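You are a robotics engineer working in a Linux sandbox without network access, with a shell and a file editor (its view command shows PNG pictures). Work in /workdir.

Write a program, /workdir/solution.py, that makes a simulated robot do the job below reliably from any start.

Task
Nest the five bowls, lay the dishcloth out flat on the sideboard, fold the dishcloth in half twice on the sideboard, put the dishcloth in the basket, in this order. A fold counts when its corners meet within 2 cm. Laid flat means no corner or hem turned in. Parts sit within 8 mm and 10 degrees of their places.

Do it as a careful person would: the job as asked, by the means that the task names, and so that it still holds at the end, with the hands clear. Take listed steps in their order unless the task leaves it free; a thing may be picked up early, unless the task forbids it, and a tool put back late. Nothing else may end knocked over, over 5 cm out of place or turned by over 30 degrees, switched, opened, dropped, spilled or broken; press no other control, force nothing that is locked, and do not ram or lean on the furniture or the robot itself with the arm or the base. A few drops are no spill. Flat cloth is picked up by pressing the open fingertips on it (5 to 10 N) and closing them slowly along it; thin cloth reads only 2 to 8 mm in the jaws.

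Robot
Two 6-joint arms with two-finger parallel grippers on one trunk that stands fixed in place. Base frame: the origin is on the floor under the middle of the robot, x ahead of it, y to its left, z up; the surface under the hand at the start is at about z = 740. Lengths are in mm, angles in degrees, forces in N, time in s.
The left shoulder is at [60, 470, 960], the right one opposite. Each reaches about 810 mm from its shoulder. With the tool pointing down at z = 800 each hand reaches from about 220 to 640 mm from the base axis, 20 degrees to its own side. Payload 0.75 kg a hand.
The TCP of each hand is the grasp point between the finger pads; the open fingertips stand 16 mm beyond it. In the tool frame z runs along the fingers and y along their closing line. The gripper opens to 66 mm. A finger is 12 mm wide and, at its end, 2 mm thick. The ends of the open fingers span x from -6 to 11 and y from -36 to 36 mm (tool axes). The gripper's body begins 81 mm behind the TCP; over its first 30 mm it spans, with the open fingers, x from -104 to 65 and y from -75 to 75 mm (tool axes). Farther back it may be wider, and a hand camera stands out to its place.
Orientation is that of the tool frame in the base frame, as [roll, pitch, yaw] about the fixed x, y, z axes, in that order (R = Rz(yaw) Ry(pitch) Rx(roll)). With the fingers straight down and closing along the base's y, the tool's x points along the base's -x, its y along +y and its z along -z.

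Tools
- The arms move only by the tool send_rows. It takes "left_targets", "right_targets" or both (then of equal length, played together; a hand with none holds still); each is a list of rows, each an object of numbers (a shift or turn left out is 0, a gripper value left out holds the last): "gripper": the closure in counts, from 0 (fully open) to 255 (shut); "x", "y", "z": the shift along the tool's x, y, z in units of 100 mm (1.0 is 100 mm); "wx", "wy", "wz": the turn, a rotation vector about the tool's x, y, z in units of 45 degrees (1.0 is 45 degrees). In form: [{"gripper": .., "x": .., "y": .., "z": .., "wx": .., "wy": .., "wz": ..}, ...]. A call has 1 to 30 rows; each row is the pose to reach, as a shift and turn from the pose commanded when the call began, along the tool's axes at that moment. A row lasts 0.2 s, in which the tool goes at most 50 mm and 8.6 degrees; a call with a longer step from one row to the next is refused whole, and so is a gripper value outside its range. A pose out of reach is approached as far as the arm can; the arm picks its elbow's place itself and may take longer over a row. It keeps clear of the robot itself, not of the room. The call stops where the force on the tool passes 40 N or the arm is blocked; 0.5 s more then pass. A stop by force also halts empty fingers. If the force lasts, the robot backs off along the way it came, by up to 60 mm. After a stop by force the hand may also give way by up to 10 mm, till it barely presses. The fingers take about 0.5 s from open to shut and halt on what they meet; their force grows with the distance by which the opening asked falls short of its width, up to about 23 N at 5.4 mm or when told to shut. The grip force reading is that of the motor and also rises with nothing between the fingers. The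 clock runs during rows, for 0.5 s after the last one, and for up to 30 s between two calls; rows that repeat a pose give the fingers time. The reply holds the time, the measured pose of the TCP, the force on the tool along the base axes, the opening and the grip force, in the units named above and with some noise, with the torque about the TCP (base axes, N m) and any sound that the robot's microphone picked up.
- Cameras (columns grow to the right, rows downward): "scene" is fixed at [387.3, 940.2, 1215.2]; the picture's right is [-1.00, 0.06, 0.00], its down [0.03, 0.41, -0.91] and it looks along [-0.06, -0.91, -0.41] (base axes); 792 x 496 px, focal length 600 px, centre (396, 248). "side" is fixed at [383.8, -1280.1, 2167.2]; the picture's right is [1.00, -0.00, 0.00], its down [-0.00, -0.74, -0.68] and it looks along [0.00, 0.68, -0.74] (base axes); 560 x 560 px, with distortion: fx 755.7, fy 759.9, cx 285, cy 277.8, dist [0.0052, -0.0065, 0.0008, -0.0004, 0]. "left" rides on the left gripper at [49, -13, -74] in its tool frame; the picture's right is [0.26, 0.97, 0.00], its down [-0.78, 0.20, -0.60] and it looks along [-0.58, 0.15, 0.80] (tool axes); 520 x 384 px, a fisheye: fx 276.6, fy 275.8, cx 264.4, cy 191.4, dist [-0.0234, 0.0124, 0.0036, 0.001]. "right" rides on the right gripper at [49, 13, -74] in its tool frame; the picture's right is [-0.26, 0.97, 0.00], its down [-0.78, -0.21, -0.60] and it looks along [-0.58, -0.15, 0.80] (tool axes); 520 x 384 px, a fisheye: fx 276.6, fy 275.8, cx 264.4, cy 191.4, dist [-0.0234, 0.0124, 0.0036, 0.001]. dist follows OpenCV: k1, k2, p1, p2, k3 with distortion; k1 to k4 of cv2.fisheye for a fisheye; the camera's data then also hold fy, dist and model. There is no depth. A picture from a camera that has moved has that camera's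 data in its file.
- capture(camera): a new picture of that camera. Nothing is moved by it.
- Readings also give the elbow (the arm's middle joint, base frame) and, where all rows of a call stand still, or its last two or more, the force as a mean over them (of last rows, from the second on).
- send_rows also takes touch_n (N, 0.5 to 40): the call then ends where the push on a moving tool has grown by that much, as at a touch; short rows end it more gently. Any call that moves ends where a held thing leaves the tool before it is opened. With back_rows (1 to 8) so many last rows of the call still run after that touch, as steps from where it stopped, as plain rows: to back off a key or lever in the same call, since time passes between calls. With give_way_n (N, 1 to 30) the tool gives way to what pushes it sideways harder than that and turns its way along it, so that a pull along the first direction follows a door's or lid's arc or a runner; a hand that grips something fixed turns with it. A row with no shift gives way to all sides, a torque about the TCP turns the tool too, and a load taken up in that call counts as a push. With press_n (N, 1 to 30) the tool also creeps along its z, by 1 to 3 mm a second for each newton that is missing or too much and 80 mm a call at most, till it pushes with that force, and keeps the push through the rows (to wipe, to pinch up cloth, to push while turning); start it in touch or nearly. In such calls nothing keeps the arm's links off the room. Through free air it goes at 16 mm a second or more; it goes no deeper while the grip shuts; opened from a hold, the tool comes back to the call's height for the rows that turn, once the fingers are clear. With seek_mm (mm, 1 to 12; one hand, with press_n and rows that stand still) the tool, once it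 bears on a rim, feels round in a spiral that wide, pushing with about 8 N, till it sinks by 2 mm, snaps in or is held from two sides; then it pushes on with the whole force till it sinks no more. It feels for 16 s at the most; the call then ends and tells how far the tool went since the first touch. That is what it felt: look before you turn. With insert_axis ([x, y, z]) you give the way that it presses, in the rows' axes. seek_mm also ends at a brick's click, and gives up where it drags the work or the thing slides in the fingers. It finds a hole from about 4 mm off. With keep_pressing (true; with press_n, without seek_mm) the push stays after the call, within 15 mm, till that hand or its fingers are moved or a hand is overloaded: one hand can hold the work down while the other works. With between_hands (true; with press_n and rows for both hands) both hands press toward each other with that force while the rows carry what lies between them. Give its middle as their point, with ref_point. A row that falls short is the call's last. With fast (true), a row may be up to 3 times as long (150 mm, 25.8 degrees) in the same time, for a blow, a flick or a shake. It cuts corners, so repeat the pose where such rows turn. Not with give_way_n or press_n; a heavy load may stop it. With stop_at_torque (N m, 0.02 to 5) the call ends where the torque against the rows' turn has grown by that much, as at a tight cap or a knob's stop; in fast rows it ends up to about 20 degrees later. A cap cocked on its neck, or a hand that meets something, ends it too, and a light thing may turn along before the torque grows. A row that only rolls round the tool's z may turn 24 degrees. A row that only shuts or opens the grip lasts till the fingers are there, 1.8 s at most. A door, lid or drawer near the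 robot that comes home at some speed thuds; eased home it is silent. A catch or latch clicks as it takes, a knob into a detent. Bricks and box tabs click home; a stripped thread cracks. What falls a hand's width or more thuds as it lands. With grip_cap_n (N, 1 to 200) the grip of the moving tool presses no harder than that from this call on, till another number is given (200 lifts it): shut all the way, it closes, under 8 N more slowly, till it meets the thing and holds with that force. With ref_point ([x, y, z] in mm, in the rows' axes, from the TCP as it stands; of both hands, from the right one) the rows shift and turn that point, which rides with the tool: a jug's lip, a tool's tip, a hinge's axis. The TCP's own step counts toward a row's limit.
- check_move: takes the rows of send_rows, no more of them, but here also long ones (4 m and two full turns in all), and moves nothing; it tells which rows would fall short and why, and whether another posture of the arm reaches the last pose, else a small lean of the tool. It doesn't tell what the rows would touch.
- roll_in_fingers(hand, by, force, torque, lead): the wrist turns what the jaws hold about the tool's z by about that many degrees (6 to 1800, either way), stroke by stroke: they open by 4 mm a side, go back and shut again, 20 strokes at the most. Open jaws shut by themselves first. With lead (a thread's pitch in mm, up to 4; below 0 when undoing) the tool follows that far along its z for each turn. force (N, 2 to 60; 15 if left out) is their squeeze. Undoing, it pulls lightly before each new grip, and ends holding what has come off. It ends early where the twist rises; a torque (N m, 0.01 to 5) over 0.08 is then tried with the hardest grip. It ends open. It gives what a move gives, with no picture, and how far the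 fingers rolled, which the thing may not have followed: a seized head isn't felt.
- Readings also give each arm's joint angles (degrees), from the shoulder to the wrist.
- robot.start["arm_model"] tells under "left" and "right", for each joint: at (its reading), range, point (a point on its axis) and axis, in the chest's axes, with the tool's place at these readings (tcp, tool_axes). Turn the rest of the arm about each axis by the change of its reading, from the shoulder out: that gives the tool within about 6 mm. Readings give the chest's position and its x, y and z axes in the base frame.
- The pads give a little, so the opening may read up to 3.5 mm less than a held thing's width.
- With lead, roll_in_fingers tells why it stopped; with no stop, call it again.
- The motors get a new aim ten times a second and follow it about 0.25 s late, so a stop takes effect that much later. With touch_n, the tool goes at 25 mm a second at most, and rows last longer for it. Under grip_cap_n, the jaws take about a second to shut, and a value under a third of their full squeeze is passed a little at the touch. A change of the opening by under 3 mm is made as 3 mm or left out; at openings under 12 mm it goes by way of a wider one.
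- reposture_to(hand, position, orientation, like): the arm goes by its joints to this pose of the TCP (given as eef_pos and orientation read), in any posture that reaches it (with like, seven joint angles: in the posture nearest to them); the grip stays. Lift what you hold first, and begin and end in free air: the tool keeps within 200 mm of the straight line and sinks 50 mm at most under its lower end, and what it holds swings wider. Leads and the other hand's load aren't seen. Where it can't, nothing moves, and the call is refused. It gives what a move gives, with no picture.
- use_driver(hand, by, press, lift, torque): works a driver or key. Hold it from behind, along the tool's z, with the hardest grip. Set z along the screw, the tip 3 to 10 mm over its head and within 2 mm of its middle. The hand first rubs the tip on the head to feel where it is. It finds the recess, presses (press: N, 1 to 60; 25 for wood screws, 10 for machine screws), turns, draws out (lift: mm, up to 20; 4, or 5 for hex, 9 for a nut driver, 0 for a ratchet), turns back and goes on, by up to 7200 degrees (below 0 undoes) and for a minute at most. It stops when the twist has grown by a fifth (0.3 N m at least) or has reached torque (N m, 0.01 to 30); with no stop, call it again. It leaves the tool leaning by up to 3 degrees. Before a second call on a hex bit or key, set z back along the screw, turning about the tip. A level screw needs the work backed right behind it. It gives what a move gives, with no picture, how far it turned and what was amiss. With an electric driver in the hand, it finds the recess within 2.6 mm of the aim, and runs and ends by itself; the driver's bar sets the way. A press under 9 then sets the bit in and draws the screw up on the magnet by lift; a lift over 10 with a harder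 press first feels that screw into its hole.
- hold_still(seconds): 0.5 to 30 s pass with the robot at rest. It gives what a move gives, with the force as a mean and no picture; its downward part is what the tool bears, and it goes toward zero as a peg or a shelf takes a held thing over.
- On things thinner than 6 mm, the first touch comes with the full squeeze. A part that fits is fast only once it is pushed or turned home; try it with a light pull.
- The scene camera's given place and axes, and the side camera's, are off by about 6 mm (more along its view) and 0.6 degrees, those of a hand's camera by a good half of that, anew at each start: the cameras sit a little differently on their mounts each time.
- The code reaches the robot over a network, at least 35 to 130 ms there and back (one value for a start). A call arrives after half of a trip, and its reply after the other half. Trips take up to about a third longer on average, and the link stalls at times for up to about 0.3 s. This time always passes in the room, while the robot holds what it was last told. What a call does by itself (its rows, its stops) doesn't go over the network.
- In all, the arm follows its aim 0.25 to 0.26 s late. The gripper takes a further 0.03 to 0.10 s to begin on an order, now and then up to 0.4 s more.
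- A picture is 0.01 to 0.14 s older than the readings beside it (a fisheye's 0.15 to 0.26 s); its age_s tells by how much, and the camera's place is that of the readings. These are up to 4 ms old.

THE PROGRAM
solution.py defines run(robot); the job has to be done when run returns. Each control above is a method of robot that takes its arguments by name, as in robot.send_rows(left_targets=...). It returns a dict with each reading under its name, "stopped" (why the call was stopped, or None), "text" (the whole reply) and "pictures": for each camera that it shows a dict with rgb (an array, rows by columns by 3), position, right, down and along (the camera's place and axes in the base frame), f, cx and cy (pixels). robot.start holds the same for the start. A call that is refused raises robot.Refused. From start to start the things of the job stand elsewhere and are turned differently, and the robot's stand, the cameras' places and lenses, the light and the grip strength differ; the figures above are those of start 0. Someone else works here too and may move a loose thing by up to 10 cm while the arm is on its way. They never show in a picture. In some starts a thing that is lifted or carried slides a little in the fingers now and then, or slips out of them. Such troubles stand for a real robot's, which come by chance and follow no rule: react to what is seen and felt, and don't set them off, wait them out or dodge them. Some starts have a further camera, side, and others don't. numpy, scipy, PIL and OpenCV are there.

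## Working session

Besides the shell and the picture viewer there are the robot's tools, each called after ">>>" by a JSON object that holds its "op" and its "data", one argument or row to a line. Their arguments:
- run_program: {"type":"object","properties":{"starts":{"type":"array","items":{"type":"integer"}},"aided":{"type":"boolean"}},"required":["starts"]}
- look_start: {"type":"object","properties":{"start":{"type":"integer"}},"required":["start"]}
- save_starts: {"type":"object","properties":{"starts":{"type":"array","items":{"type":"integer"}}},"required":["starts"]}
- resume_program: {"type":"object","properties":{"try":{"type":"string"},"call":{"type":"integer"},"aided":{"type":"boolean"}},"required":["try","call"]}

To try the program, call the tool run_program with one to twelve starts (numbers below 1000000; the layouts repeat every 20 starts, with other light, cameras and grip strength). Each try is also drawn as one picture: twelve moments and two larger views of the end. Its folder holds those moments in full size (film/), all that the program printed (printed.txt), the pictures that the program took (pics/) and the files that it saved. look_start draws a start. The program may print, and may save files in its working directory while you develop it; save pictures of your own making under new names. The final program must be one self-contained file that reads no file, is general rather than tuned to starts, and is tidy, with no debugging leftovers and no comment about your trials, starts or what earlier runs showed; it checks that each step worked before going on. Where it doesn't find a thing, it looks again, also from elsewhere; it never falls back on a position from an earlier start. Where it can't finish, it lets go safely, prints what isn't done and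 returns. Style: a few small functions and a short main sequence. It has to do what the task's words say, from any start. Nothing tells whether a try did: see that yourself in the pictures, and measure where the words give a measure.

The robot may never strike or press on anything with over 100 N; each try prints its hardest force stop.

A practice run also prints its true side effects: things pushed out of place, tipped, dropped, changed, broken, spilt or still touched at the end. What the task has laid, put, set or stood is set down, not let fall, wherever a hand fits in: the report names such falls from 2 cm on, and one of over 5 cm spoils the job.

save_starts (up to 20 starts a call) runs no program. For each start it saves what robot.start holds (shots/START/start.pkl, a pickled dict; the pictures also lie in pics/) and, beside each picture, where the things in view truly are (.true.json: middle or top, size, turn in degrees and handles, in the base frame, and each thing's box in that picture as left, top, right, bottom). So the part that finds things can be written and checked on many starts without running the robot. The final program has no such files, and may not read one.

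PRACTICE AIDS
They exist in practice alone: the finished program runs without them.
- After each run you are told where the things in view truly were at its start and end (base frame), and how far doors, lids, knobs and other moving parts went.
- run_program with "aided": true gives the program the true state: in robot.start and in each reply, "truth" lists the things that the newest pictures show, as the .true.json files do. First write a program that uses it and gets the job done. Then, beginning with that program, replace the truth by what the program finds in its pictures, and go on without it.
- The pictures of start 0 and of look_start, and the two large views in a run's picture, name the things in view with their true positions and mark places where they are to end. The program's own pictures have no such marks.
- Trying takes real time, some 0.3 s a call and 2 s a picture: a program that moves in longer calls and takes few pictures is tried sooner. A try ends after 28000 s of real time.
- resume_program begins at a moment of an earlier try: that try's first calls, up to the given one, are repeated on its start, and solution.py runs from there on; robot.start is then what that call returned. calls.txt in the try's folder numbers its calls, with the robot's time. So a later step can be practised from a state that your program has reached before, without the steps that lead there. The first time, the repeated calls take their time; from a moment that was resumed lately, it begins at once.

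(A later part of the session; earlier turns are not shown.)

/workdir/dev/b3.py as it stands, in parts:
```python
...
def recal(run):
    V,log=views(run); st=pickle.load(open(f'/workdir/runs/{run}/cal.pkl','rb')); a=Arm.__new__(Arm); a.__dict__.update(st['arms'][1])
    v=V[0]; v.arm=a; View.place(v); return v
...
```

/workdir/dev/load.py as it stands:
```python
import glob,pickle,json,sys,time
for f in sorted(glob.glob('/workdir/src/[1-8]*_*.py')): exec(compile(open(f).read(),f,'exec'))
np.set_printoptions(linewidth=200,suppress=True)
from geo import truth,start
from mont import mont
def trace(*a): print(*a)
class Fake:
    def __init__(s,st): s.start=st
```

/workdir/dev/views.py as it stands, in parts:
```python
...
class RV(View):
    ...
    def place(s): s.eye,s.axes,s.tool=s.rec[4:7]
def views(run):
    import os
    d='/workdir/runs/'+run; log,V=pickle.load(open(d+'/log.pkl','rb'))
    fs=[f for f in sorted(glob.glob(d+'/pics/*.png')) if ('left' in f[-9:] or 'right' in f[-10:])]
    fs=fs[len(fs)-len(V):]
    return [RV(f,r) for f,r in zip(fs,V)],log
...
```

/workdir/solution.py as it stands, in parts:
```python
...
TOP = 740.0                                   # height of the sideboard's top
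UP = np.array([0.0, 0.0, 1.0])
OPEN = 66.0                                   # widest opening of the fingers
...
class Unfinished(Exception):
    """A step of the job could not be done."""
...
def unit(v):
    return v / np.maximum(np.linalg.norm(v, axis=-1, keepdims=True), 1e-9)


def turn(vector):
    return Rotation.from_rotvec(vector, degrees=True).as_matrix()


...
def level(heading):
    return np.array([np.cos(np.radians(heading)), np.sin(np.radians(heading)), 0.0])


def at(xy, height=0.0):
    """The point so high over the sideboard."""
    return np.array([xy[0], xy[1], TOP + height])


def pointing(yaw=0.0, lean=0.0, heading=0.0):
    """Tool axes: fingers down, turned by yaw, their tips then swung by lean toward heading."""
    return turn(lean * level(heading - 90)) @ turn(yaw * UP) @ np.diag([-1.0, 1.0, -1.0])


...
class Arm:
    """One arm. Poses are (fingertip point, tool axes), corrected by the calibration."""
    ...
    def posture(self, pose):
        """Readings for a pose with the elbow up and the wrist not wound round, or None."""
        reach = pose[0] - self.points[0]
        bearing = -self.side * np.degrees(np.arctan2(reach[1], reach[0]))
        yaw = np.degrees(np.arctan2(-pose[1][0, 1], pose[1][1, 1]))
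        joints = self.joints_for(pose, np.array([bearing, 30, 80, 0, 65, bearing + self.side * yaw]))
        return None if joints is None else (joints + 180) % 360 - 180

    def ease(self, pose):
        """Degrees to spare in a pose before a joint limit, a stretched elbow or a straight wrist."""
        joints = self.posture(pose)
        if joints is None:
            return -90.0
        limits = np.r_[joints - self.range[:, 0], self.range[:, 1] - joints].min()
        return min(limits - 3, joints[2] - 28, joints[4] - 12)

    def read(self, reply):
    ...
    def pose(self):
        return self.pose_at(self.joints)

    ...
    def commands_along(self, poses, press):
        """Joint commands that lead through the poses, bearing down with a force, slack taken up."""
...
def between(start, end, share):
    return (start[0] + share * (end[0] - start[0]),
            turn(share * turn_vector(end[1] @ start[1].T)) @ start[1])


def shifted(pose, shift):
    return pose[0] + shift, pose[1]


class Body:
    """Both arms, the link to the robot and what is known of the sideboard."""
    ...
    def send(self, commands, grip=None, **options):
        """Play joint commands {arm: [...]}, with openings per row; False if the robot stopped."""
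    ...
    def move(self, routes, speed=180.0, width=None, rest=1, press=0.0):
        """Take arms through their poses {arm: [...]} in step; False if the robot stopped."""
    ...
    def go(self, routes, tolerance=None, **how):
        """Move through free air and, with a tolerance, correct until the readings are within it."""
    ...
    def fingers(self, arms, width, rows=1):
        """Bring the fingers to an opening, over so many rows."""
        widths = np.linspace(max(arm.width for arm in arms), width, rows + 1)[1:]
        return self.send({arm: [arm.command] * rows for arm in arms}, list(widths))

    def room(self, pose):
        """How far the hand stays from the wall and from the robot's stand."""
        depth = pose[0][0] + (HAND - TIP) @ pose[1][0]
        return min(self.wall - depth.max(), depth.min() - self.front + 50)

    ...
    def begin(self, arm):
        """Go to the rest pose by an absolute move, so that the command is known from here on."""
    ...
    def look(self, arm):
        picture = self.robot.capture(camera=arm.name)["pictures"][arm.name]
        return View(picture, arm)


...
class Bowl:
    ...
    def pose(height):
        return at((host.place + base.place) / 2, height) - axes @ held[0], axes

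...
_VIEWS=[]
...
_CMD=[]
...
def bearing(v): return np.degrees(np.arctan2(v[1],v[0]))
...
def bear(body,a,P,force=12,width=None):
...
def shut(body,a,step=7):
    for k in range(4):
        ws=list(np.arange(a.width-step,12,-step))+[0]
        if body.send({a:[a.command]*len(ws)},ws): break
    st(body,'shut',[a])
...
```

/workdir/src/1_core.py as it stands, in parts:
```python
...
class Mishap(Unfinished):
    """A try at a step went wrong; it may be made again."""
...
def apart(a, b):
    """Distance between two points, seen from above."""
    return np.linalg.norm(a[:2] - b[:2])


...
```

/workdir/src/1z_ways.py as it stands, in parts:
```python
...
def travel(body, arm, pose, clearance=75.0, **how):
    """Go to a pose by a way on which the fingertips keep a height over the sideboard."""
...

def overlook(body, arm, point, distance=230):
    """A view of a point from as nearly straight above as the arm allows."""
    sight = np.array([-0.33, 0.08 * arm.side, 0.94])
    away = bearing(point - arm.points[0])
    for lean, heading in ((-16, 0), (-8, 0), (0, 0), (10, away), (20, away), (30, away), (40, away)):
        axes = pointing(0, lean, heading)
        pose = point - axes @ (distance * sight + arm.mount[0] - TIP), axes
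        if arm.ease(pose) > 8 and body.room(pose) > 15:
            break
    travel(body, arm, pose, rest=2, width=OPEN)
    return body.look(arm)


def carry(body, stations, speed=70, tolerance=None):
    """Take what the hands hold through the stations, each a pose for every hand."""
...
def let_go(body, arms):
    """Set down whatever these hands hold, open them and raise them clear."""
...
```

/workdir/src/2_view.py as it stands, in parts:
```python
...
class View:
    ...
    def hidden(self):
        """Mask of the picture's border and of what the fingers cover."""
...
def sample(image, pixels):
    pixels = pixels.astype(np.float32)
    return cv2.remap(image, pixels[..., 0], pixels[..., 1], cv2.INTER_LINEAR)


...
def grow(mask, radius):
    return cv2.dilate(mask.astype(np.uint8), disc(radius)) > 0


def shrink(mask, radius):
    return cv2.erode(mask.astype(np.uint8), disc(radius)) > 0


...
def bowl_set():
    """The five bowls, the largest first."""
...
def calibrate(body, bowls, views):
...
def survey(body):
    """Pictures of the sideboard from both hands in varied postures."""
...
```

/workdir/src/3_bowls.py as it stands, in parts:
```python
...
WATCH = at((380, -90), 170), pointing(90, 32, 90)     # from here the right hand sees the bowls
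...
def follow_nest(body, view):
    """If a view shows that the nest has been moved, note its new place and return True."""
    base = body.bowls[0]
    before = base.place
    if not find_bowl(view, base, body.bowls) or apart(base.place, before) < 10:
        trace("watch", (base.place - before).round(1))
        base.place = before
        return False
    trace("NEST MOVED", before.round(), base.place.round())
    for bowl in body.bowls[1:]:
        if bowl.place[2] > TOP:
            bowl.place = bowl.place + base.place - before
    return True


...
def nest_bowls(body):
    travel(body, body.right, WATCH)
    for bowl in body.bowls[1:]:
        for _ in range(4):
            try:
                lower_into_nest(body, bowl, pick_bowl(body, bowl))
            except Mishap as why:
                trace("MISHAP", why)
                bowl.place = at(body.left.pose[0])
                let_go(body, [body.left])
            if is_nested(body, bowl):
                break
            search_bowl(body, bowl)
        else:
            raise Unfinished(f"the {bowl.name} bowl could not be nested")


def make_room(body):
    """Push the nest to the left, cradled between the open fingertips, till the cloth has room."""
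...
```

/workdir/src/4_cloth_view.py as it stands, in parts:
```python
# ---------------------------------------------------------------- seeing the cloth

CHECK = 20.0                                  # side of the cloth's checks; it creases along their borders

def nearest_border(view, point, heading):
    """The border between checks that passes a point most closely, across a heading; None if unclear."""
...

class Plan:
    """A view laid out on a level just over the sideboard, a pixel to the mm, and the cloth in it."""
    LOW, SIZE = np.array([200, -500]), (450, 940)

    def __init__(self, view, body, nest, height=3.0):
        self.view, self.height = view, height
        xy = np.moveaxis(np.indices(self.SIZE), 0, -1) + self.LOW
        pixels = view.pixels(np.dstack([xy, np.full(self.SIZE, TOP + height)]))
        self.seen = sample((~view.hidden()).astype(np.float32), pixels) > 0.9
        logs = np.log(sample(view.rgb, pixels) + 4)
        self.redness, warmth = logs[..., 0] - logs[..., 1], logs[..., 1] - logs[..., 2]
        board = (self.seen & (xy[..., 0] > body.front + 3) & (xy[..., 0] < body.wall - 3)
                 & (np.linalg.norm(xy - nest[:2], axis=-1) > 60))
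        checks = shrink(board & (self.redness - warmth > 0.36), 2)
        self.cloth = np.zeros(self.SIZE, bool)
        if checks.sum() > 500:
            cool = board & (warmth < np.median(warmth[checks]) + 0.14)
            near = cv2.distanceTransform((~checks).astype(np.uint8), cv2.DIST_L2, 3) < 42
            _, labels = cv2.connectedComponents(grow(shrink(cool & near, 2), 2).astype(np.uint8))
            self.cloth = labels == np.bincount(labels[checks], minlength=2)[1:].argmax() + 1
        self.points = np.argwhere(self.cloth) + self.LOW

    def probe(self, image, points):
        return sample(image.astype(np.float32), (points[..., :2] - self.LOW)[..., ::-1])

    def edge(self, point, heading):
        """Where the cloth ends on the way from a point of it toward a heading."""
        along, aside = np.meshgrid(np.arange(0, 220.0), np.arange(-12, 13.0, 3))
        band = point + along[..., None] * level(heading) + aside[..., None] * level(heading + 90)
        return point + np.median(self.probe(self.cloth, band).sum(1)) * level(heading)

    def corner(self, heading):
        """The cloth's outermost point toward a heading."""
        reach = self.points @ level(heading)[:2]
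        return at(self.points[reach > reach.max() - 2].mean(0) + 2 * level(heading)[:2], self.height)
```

```bash
cd /workdir/src && mv 4_cloth_view.py 5_cloth_view.py && mv 3_bowls.py 4_bowls.py && mv 2_view.py 3_view.py && mv 1z_ways.py 2_ways.py && python3 - <<'E'
p='2_ways.py'; s=open(p).read()
s=s.replace('''def overlook(body, arm, point, distance=230):
    """A view of a point from as nearly straight above as the arm allows."""
''','''def make_way(body, arm, point):
    """Take the other hand off to its own side, if it is near a point that this one is going to."""
    other = body.right if arm is body.left else body.left
    if (other.goal[0][1] - point[1]) * other.side < 230:
        aside = np.clip(point[1] + 300 * other.side, -420, 420)
        travel(body, other, (at((340, aside), 150), pointing()), rest=0)


def overlook(body, arm, point, distance=230):
    """A view of a point from as nearly straight above as the arm allows."""
    make_way(body, arm, point)
''')
open(p,'w').write(s)
p='4_bowls.py'; s=open(p).read()
s=s.replace('''    travel(body, body.right, WATCH)
    for bowl in body.bowls[1:]:
        for _ in range(4):
            try:
''','''    for bowl in body.bowls[1:]:
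        for _ in range(4):
            try:
                travel(body, body.right, WATCH, rest=0)
''')
open(p,'w').write(s)
p='5_cloth_view.py'; s=open(p).read()
s=s[:s.index('class Plan')].replace('''CHECK = 20.0 ''','''LENGTH, BREADTH = 360.0, 280.0                # of the cloth
BASKET = np.array([271.0, 221.0, 43.0])       # its rim's length, breadth and height
CHECK = 20.0 ''').replace('seeing the cloth','seeing the cloth and the basket')+'''class Plan:
    """A view laid out on a level over the sideboard, a pixel to the mm, and the cloth in it."""
    LOW, SIZE = np.array([200, -560]), (480, 1000)

    def __init__(self, view, body, height=3.0):
        self.view, self.height = view, height
        xy = np.moveaxis(np.indices(self.SIZE), 0, -1) + self.LOW
        pixels = view.pixels(np.dstack([xy, np.full(self.SIZE, TOP + height)]))
        self.seen = sample((~view.hidden()).astype(np.float32), pixels) > 0.9
        logs = np.log(sample(view.rgb, pixels) + 4)
        self.redness, self.warmth = logs[..., 0] - logs[..., 1], logs[..., 1] - logs[..., 2]
        board = (self.seen & (xy[..., 0] > body.front + 3) & (xy[..., 0] < body.wall - 3)
                 & (np.linalg.norm(xy - body.bowls[0].place[:2], axis=-1) > 60))
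        checks = shrink(board & (self.redness - self.warmth > 0.36), 2)
        self.cloth = np.zeros(self.SIZE, bool)
        if checks.sum() > 500:
            cool = board & (self.warmth < np.median(self.warmth[checks]) + 0.14)
            near = cv2.distanceTransform((~checks).astype(np.uint8), cv2.DIST_L2, 3) < 42
            _, labels = cv2.connectedComponents(grow(shrink(cool & near, 2), 2).astype(np.uint8))
            self.cloth = labels == np.bincount(labels[checks], minlength=2)[1:].argmax() + 1
        self.points = np.argwhere(self.cloth) + self.LOW

    def probe(self, image, points):
        return sample(image.astype(np.float32), np.atleast_2d(points[..., :2] - self.LOW)[..., ::-1])

    def shows(self, point):
        """Whether all is in view for some way round a point."""
        return self.probe(shrink(self.seen, 8), point[None, None]).item() > 0.5

    def edge(self, point, heading):
        """Where the cloth ends on the way from a point of it toward a heading."""
        along, aside = np.meshgrid(np.arange(0, 220.0), np.arange(-12, 13.0, 3))
        band = point + along[..., None] * level(heading) + aside[..., None] * level(heading + 90)
        return point + np.median(self.probe(self.cloth, band).sum(1)) * level(heading)

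    def corner(self, heading):
        """The cloth's outermost point toward a heading."""
        reach = self.points @ level(heading)[:2]
        return at(self.points[reach > reach.max() - 2].mean(0) + 2 * level(heading)[:2], self.height)

    def basket(self):
        """Middle and heading of the basket, whose wicker is yellower than the wood; None if not seen."""
        yellowness = cv2.GaussianBlur(self.warmth - self.redness, (0, 0), 1.5)
        bare = self.seen & ~grow(self.cloth, 4)
        wood, wicker = np.percentile(yellowness[bare & (self.warmth > 0.25)], (15, 90))
        votes = np.clip(3 * (yellowness - wood) / (wicker - wood + 1e-6) - 1.3, -1, 1) * bare
        best, found = 0.3, None
        for heading in range(-20, 21, 2):
            outline = cv2.boxPoints(((150, 170), tuple(BASKET[1::-1]), -heading)) * 16
            stencil = cv2.fillPoly(np.zeros((340, 300), np.float32), [outline.astype(np.int32)], 1, shift=4)
            scores = cv2.matchTemplate(votes.astype(np.float32), stencil / stencil.sum(), cv2.TM_CCORR)
            if scores.max() > best:
                best = scores.max()
                found = at(self.LOW + np.unravel_index(scores.argmax(), scores.shape) + (170, 150)), heading
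        return found


def find_cloth(body):
    """A plan that shows the cloth, from over the middle of the sideboard or else from its ends."""
    for arm, xy in ((body.right, (410, -50)), (body.left, (410, 150)), (body.right, (410, -280))):
        plan = Plan(overlook(body, arm, at(xy), 360), body)
        if len(plan.points) > 5000:
            return plan
    raise Unfinished("the dishcloth was not found")


def see_corner(body, heading, guess):
    """The cloth's corner toward a heading, looked at from over it, and the plan that shows it."""
    for _ in range(4):
        plan = Plan(overlook(body, body.left if heading > 0 else body.right, guess, 260), body)
        corner = (plan if len(plan.points) > 2000 else find_cloth(body)).corner(heading)
        trace("corner", heading, guess[:2].round(), corner[:2].round(), plan.shows(corner), truly(body, corner))
        if plan.shows(corner) and apart(corner, guess) < 70:
            return corner, plan
        guess = corner
    raise Mishap("a corner of the dishcloth could not be seen")


def find_basket(body):
    """Middle and heading of the basket, looked at from over it."""
    point = at((440, -330))
    for other in (at((440, -220)), at((380, -400)), at((500, -330)), point):
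        found = Plan(overlook(body, body.right, point - [25, 0, 0], 310), body, BASKET[2]).basket()
        trace("basket", found)
        if found and apart(found[0], point) < 50:
            return found
        point = found[0] if found else other
    raise Unfinished("the basket was not found")


'''
open(p,'w').write(s)
E
cat > 6_cloth.py <<'E'
# ---------------------------------------------------------------- laying the cloth flat

FLAT = at((420, 5))                           # middle of the cloth when it lies spread
OUTWARD = (135, -135, -45, 45)                # to its corners: near left, near right, far right, far left


def touching(point, yaw, lean, heading):
    """Pose in which the lower edge of the leaning fingertips is at the point's height."""
    return point + UP * 5.5 * np.sin(np.radians(abs(lean))), pointing(yaw, lean, heading)


def draw(body, corners):
    """Press a fingertip on each of the corners {index: place} and slide it to where it belongs."""
    starts, ends = {}, {}
    for index, corner in corners.items():
        arm, out = body.left if OUTWARD[index] > 0 else body.right, level(OUTWARD[index])
        goal = FLAT + np.sign(out) * (BREADTH / 2, LENGTH / 2, 0) + 3 * out
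        start, end = (at(point - 24 * out, 2) for point in (corner, goal))
        farthest = max(start, end, key=lambda point: apart(point, arm.points[0]))
        away = bearing(farthest - arm.points[0])
        lean = next((lean for lean in (0, 10, 20, 30) if arm.ease(touching(farthest, away, lean, away)) > 14), 35)
        starts[arm], ends[arm] = touching(start, away, lean, away), touching(end, away, lean, away)
        travel(body, arm, shifted(starts[arm], 45 * UP), clearance=55, width=12, rest=0)
    body.go(raised(starts, 14), speed=80, tolerance=1.5)
    body.go(raised(starts, 2), speed=40, rest=0)
    body.go(raised(starts, 0), press=6)
    body.go(raised(ends, 0), press=6, speed=40, rest=2)
    body.go(raised(ends, 70), speed=70, rest=0)


def raised(poses, height):
    """Routes that take the hands to so high over their poses."""
    return {arm: [shifted(pose, height * UP)] for arm, pose in poses.items()}


def lies_flat(corners, plans):
    """Whether the cloth is as long, broad and large as it can be, and where it was drawn to."""
    sides = [apart(corners[i], corners[(i + 1) % 4]) for i in range(4)]
    area = np.any([plan.cloth for plan in plans], axis=0).sum() / (LENGTH * BREADTH)
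    diagonals = [apart(corners[i], corners[i + 2]) for i in range(2)]
    trace("flat?", np.round(sides), np.round(diagonals), round(area, 3), truly(body=None))
    return (min(np.array(sides) - 2 * (LENGTH, BREADTH)) > -11 and area > 0.95
            and min(diagonals) > np.hypot(LENGTH, BREADTH) - 12 and apart(np.mean(corners, axis=0), FLAT) < 20)


def lay_flat(body):
    """Draw the corners out, singly and then against each other, till the cloth lies flat; its corners."""
    plan = find_cloth(body)
    corners = [plan.corner(heading) for heading in OUTWARD]
    for count, indices in enumerate([(2,), (3,), (0,)] + [(3, 1), (2, 0)] * 5):
        if count >= 6:
            corners, plans = map(list, zip(*[see_corner(body, *each) for each in zip(OUTWARD, corners)]))
            if lies_flat(corners, plans):
                return corners
        else:
            for index in indices:
                corners[index], _ = see_corner(body, OUTWARD[index], corners[index])
        draw(body, {index: corners[index] for index in indices})
        trace("drawn", indices, truly(body))
        for index in indices:
            corners[index] = FLAT + np.sign(level(OUTWARD[index])) * (BREADTH / 2, LENGTH / 2, 0)
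    raise Unfinished("the dishcloth would not lie flat")


# ---------------------------------------------------------------- pinching it up

def roll_of(axes):
    """By how many degrees the fingers' closing line is off level."""
    return np.degrees(np.arcsin(axes[2, 1]))


def press_level(body, poses, force, free):
    """Bear down with a force beyond the free loads, rolling each hand till both its fingertips bear."""
    goals, push = dict(poses), dict.fromkeys(poses, 0.6 * force)
    for _ in range(6):
        commands = {}
        for arm, goal in goals.items():
            commands[arm], arm.aim, arm.lead = arm.commands_along([goal] * 2, push[arm])
        body.send(commands)
        rolls = {arm: roll_of(arm.pose[1]) for arm in poses}
        lacks = {arm: force - (arm.load - free[arm]) for arm in poses}
        if max(map(abs, rolls.values())) < 0.3 and max(lacks.values()) < 1:
            break
        for arm, (tip, axes) in goals.items():
            if abs(rolls[arm]) >= 0.3:
                goals[arm] = tip, turn(-rolls[arm] * unit(np.cross(axes[:, 1], UP))) @ axes
            push[arm] += 0.7 * max(lacks[arm], 0)
    trace("press", [((arm.pose[0] - poses[arm][0]).round(1).tolist(), round(arm.load - free[arm], 1), round(rolls[arm], 2)) for arm in poses])


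def ease_off(body, arms, height):
    """Raise pressing fingertips till they have truly risen by a small height."""
    starts = {arm: arm.pose[0][2] for arm in arms}
    goals = {arm: (at(arm.goal[0], starts[arm] - TOP + height), arm.goal[1]) for arm in arms}
    for _ in range(6):
        body.move(raised(goals, 0), speed=30)
        lacks = {arm: starts[arm] + height - arm.pose[0][2] for arm in arms}
        if max(lacks.values()) < 1.5:
            break
        goals = {arm: shifted(goals[arm], UP * lacks[arm] * (lacks[arm] >= 1.5)) for arm in arms}


def close_slowly(body, arms, width):
    """Close the fingers to an opening at 40 mm a second; False if the robot stopped that."""
    return body.fingers(arms, width, rows=max(2, round((max(arm.width for arm in arms) - width) / 8)))


def gather(body, poses, force=5, halfway=33):
    """Pinch up a ridge: press, close half way so that all layers buckle, ease off and shut."""
    arms = list(poses)
    body.go(raised(poses, 14), speed=80, tolerance=1.2)
    body.go(raised(poses, 4), speed=30)
    free = {arm: arm.load for arm in arms}
    for _ in range(3):
        press_level(body, poses, force, free)
        close_slowly(body, arms, halfway)
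        if max(arm.width for arm in arms) < halfway + 6:
            break
    trace("closed", [(arm.width, round(arm.load - free[arm], 1)) for arm in arms], truly(body))
    if halfway:
        ease_off(body, arms, 4)
        for _ in range(3):
            if close_slowly(body, arms, 0):
                break
    trace("shut", [arm.width for arm in arms], truly(body))
    if not all(arm.holding for arm in arms):
        raise Mishap("the fingers did not catch the dishcloth")


def release(body, arms):
    """Open the fingers a little and draw them back along themselves."""
    body.fingers(arms, 18)
    body.go({arm: [shifted(arm.goal, -55 * arm.goal[1][:, 2])] for arm in arms}, speed=60, rest=0)


# ---------------------------------------------------------------- folding it

STRIP = at((352, -50))                        # where the hands lay down the first crease
QUARTER = at((435, -10))                      # and the second


def hem_grip(body, arm, near, far):
    """Hover over the middle of the hem between two corners; the pose for pinching it there."""
    along = bearing(far - near)
    inward = along - 90 * arm.side
    middle = (near + far) / 2 + 19 * level(inward)
    travel(body, arm, shifted(touching(middle, inward - 11, 8, inward - 11), 45 * UP), 60, width=V["w1"], rest=2)
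    view = body.look(arm)
    hem, border = Plan(view, body).edge(middle, inward + 180), nearest_border(view, middle, along)
    trace("hem", arm.name, round(apart(hem, middle), 1), None if border is None else (border - middle).round(1), truly(body))
    if abs(apart(hem, middle) - 19) > 14:
        raise Mishap("the dishcloth is no longer where it was laid")
    spot = (middle if border is None else border) + (19 - apart(hem, middle)) * level(inward)
    return touching(at(spot, 2), inward - 11, 8, inward - 11)


def fold_once(body, corners):
    """Lift the cloth by the middles of its short hems, so that it hangs in half, and lay it down."""
    poses = {body.right: hem_grip(body, body.right, corners[1], corners[2]),
             body.left: hem_grip(body, body.left, corners[0], corners[3])}
    gather(body, poses, V["f1"], V["half1"])
    left, right = (poses[arm][0] for arm in body.arms)

    def station(middle, height, roll):
        return {arm: (at(middle + [0, arm.side * (apart(left, right) / 2 + 1.5), 0], height),
                      turn([0, -roll, 0]) @ pointing(-90 * arm.side, 8, -90 * arm.side)) for arm in body.arms}

    carry(body, [station((left + right) / 2, 150, 0), station(STRIP + [150, 0, 0], 145, 10)], tolerance=2.5)
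    body.robot.hold_still(seconds=1)
    trace("hang", truly(body))
    carry(body, [station(STRIP + [ahead, 0, 0], height, roll) for ahead, height, roll in (
        (145, 130, 12), (115, 110, 15), (62, 68, 25), (18, 24, 32), (0, 10, 32))], speed=60)
    trace("low", [(arm.pose[0] - arm.goal[0]).round(1).tolist() for arm in body.arms], truly(body))
    release(body, body.arms)


def strip_grips(body):
    """Look the once folded cloth over; the poses for pinching its middle line with both hands."""
    left, right = (see_corner(body, 45 * side, STRIP + [130, side * LENGTH / 2, 0])[0] for side in (1, -1))
    heading = bearing(left - right) - 90
    middle = at((left + right) / 2 - 55 * level(heading), 4)
    plan = Plan(overlook(body, body.right, middle, 220), body)
    hem = plan.edge(middle, heading)
    breadth = apart(hem, plan.edge(middle, heading + 180))
    trace("FOLD1", round(apart(left, right)), round(breadth), round(heading, 1), truly(body))
    if abs(apart(left, right) - LENGTH) > 25 or abs(breadth - BREADTH / 2) > 25:
        raise Mishap("the first fold did not come out even")
    poses = {}
    for arm, inside, lean in ((body.right, 22, 3), (body.left, 112, 33)):
        spot = hem - inside * level(heading)
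        border = nearest_border(plan.view, spot, heading + 90)
        trace("border", None if border is None else (border - spot).round(1))
        poses[arm] = touching((spot if border is None else border) + 5 * level(heading), heading, lean, heading)
    return poses


def fold_again(body):
    """Lift the strip by its middle line, turn it and draw it back on over the front edge."""
    left, right = body.arms
    poses = strip_grips(body)
    travel(body, right, shifted(poses[right], 30 * UP), clearance=60, width=OPEN)
    travel(body, left, shifted(poses[left], np.array([0, 130, 40])), clearance=60, width=OPEN, rest=0)
    body.go({left: [shifted(poses[left], 30 * UP)]}, speed=90)
    gather(body, poses)
    near, far = poses[left][0], poses[right][0]
    middle, facing = (near + far) / 2, bearing(far - near)

    def station(xy, height, heading, left_lean, right_lean, roll=0):
        reach = (apart(near, far) / 2 + 1.5) * level(heading)
        return {arm: (at(xy, height) - arm.side * reach, turn([0, roll, 0]) @ pointing(heading, lean, heading))
                for arm, lean in ((left, left_lean), (right, right_lean))}

    x, y, gap = *QUARTER[:2], body.front - 19
    carry(body, [station(middle, 30, facing, 33, 3), station(middle - [10, 0, 0], 100, facing, 33, 3),
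                 station(middle - [20, 0, 0], 195, facing - 10, 33, 0), station((370, y - 25), 195, -45, 30, -10),
                 station((320, y - 10), 195, -70, 28, -20), station((gap, y), 195, -90, 25, -22)], tolerance=2.5)
    body.robot.hold_still(seconds=1)
    trace("hang", truly(body))
    carry(body, [station((ahead, y), height, -90, 25, -22, roll) for ahead, height, roll in (
        (gap, 125, 0), (290, 75, 15), (340, 35, 24), (x - 15, 14, 24), (x, 11, 24))], speed=60)
    trace("low", [(arm.pose[0] - arm.goal[0]).round(1).tolist() for arm in body.arms], truly(body))
    release(body, body.arms)


# ---------------------------------------------------------------- putting it in the basket

def quarter_outline(body, point, height):
    """Plan of the twice folded cloth near a point, and its middle, if its outline is a tidy quarter."""
    plan = Plan(overlook(body, body.right, point - [20, 10, 0], 280), body, height)
    if len(plan.points) < 5000:
        raise Mishap("the folded dishcloth is not where it was laid")
    middle, sides, angle = cv2.minAreaRect(plan.points.astype(np.float32))
    trace("QUARTER", np.round(middle), np.round(sides), round(angle), len(plan.points), truly(body))
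    if abs(np.sort(sides) - (BREADTH / 2, LENGTH / 2)).max() > 30:
        raise Mishap("the second fold did not come out even")
    return plan, at(middle)


def crease_pose(point, heading, roll=0, lean=15):
    """Pose of the right hand with its fingers closing across a crease that faces a heading."""
    return point, turn(roll * level(heading + 90)) @ pointing(heading + 90, lean, heading + 90)


def take_quarter(body):
    """Pin the quarter behind its crease with one finger and scoop the crease up to it with the other."""
    arm = body.right
    plan, middle = quarter_outline(body, QUARTER - [70, 0, 0], 5)
    plan = Plan(plan.view, body, 20)
    ends = [plan.edge(middle + [0, y, 0], 0) for y in (-35, 15)]
    heading = np.clip(bearing(ends[1] - ends[0]) - 90, -15, 15)
    crease = (ends[0] + ends[1]) / 2
    trace("crease", crease.round(), round(heading, 1))
    start, end = (crease_pose(at(crease - inside * level(heading), 7), heading, 3) for inside in (6, 27))
    travel(body, arm, shifted(start, 45 * UP), clearance=70, width=52, rest=0)
    body.go({arm: [shifted(start, 18 * UP)]}, speed=60, tolerance=1.5)
    body.go({arm: [shifted(start, 4 * UP)]}, speed=40, rest=0)
    body.go({arm: [start]}, press=3, rest=2)
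    shares = np.linspace(0, 1, 7)[1:]
    commands, arm.aim, arm.lead = arm.commands_along([between(start, end, share) for share in shares], 3)
    body.send({arm: commands}, list(52 - 42 * shares))
    body.fingers([arm], 0, rows=2)
    trace("shut", arm.width, truly(body))
    if not arm.holding:
        raise Mishap("the fingers did not catch the dishcloth")
    return heading


def put_in_basket(body):
    """Swing the quarter round on the sideboard and draw it, crease first, over the basket's rim."""
    arm = body.right
    basket, turned = find_basket(body)
    facing = take_quarter(body)
    heading = turned - 90
    start, lane = at(arm.pose[0]), basket - 10 * level(turned)
    entry = lane - 150 * level(heading) + 25 * level(turned)
    swing = heading - 6 - facing
    pivot = (start + entry) / 2 + np.cross(UP, entry - start) / (2 * np.tan(np.radians(swing / 2)))
    stations = [crease_pose(at(pivot + turn(share * swing * UP) @ (start - pivot), height), facing + share * swing)
                for share, height in ((0.08, 20), (0.25, 35), (0.5, 50), (0.75, 70), (1, 78))]
    stations += [crease_pose(at(lane + ahead * level(heading) + aside * level(turned), height), heading, 0, lean)
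                 for ahead, aside, height, lean in ((-70, 16, 78, 10), (0, 8, 68, 10), (45, 2, 35, 5), (66, 0, 14, 0))]
    carry(body, [{arm: pose} for pose in stations[:-1]], speed=50, tolerance=3)
    carry(body, [{arm: stations[-1]}], speed=50)
    trace("low", (arm.pose[0] - arm.goal[0]).round(1), truly(body))
    release(body, [arm])
    _, middle = quarter_outline(body, basket, 12)
    if apart(middle, basket) > 35:
        raise Unfinished("the dishcloth is not wholly in the basket")


E
cat > 7_main.py <<'E'
# ---------------------------------------------------------------- the job

def do_job(body):
    for arm in body.arms:
        body.begin(arm)
    calibrate(body, body.bowls, survey(body))
    trace([arm.offset.round(1).tolist() for arm in body.arms], round(body.front, 1), round(body.wall, 1), V)
    nest_bowls(body)
    make_room(body)
    checkpoint(body, "slid")
    corners = lay_flat(body)
    checkpoint(body, "flat", corners)
    fold_once(body, corners)
    checkpoint(body, "fold1")
    fold_again(body)
    checkpoint(body, "fold2")
    put_in_basket(body)


def run(robot):
    body = Body(robot)
    try:
        do_job(body)
    except (Unfinished, robot.Refused) as why:
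        trace("UNFINISHED", why)
        print(f"Not done: {why}.")
    let_go(body, body.arms)
E
cd ..; cp dev/hook.py dev/hook_old.py; cat > dev/hook.py <<'E'

# ---- development hook
import pickle, os, sys, traceback, time, re
_LOG=[]; _T=[0.0]; _B=[0]; _TR=open('trace.txt','w'); _TAP=[None]; _VIEWS=[]; _CMD=[]
np.set_printoptions(linewidth=200,suppress=True)
def trace(*a): print('%.0f #%d'%(_T[0],len(_LOG)+_B[0]),re.sub(r'np\.(?:float|int)\d+\(([^)]*)\)',r'\1',' '.join(map(str,a))),file=_TR,flush=True)
class Tap:
    def __init__(s,robot): s.robot=robot; s.start=robot.start; s.Refused=robot.Refused; s.truth=robot.start.get('truth'); _TAP[0]=s; s.cloth=None
    def __getattr__(s,n):
        def f(**k):
            r=getattr(s.robot,n)(**k)
            _T[0]=r.get('t',_T[0]); s.truth=r.get('truth',s.truth)
            s.cloth=next((t for t in s.truth or [] if t['name']=='dishcloth'),s.cloth)
            _LOG.append((n,{a:b for a,b in k.items() if 'targets' not in a},{a:b for a,b in r.items() if a!='pictures'}))
            if r.get('stopped') or n!='capture':
                extra=[l for l in r['text'].split('\n') if not l.startswith(('t:','left_','right_','chest')) and 'joints allow' not in l and not l.startswith('stops so far') and 'mean' not in l]
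                if extra: trace('!!',n,' | '.join(extra)[:200])
            return r
        return f
def truly(body=None,point=None):
    t=_TAP[0].cloth
    if t is None: return ''
    T=np.array(t['own_corners'])
    if point is not None:
        i=np.linalg.norm(T[:,:2]-point[:2],axis=1).argmin(); return 'err%d %s'%(i,(point-T[i])[:2].round().astype(int).tolist())
    spread=max(np.linalg.norm(p-q) for p in T for q in T); I=lambda x:np.round(x).astype(int).tolist()
    if spread<90: s='SPREAD %.1f at %s %s'%(spread,I(T.mean(0)),I(T-T.mean(0)))
    elif max(np.linalg.norm(T[3]-T[0]),np.linalg.norm(T[2]-T[1]))<90: s='GAPS %s %s NL %s NR %s'%(I(T[3]-T[0]),I(T[2]-T[1]),I(T[0]),I(T[1]))
    else: s=str(I(T))
    return '| %s top %d open %.2f'%(s,t['top_z'],t['lies_open'])
_look=Body.look
def _look2(self,arm):
    v=_look(self,arm); _VIEWS.append((len(_LOG),arm.name,v.joints,v.width,v.eye,v.axes,v.tool)); return v
Body.look=_look2
def scene(body): body.robot.capture(camera='scene')
def checkpoint(body,name,*things):
    st=dict(call=len(_LOG)+_B[0],arms=[dict(a.__dict__) for a in body.arms],front=body.front,wall=body.wall,bowls=[b.place for b in body.bowls],things=things)
    pickle.dump(st,open(name+'.pkl','wb')); trace('checkpoint',name,truly())
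def restore(robot,path):
    st=pickle.load(open(path,'rb')); body=Body.__new__(Body); body.robot=robot
    body.arms=tuple(Arm.__new__(Arm) for _ in range(2)); body.left,body.right=body.arms
    for a,d in zip(body.arms,st['arms']): a.__dict__.update(d)
    body.front,body.wall=st['front'],st['wall']; _B[0]=st['call']; body.bowls=bowl_set()
    for b,p in zip(body.bowls,st['bowls']): b.place=p
    return body,st['things']
_send=Body.send
def _send2(self,commands,grip=None,**o):
    r=_send(self,commands,grip,**o)
    for a in commands: _CMD.append((len(_LOG)+_B[0],a.name,a.command,a.aim,a.joints,a.force,a.width))
    return r
Body.send=_send2
main=run
def run(robot):
    try:
        vary(robot); main(Tap(robot))
    except Exception:
        trace(traceback.format_exc()[-900:]); print(traceback.format_exc()[-300:])
    pickle.dump((_LOG,_VIEWS),open('log.pkl','wb')); pickle.dump(_CMD,open('cmd.pkl','wb'))
def lot(robot,n): return int(robot.start['pictures']['scene']['rgb'].astype(int).sum())%n if 'scene' in robot.start.get('pictures',{}) else 0
V={}
E
cat > dev/build.sh <<'E'
#!/bin/sh
cd /workdir; cat src/[1-8]_*.py dev/hook.py dev/$1 > solution.py; python3 -m py_compile solution.py; python3 -m pyflakes solution.py 2>/dev/null | grep -v "imported but\|redefinition"; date
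E
cat > dev/n1.py <<'E'
def vary(robot):
    trace(os.getcwd())
    V.update([dict(w1=41,f1=9,half1=0),dict(w1=66,f1=5,half1=33)][lot(robot,2)])
E
sh dev/build.sh n1.py; sed -i 's/\[1-8\]\*_\*/[1-6]_*/' dev/load.py; cat dev/load.py; cat > dev/t2.py <<'E'
from views import *
class B: front,wall=250.7,642.6; bowls=bowl_set()
B.bowls[0].place=at((360,320))
exec(open('b3.py').read().split('def basket')[0])
for v in [recal(r) for r in ('011_start14','011_start5','011_start18')]+[views(r+'_start18')[0][-1] for r in ('066','067','068','036')]:
    t=time.time(); p=Plan(v,B,43); print(p.basket(),round(time.time()-t,2),len(p.points),p.shows(at((400,-300))),p.shows(at((400,300))))
from col import *
L,R=body.arms; body.bowls=B.bowls
print(R.ease(WATCH),body.room(WATCH),R.posture(WATCH))
E
cd dev; python3 t2.py
```

```text
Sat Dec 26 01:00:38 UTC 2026
import glob,pickle,json,sys,time
for f in sorted(glob.glob('/workdir/src/[1-6]_*.py')): exec(compile(open(f).read(),f,'exec'))
np.set_printoptions(linewidth=200,suppress=True)
from geo import truth,start
from mont import mont
def trace(*a): print(*a)
class Fake:
    def __init__(s,st): s.start=st
(array([ 436., -357.,  740.]), 0) 0.2 20898 True False
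(array([ 446., -354.,  740.]), 0) 0.16 21302 True False
(array([ 439., -352.,  740.]), 0) 0.18 24008 True False
(array([ 439., -352.,  740.]), 0) 0.15 2954 True False
(array([ 442., -353.,  740.]), -2) 0.16 18835 True False
None 0.15 19439 True False
(array([ 441., -355.,  740.]), 0) 0.15 72947 True True
35.142643603888615 104.30000000000001 [ 40.03048478  17.84330992  98.35102118  33.54577887  47.1426436  -69.5864892 ]
```

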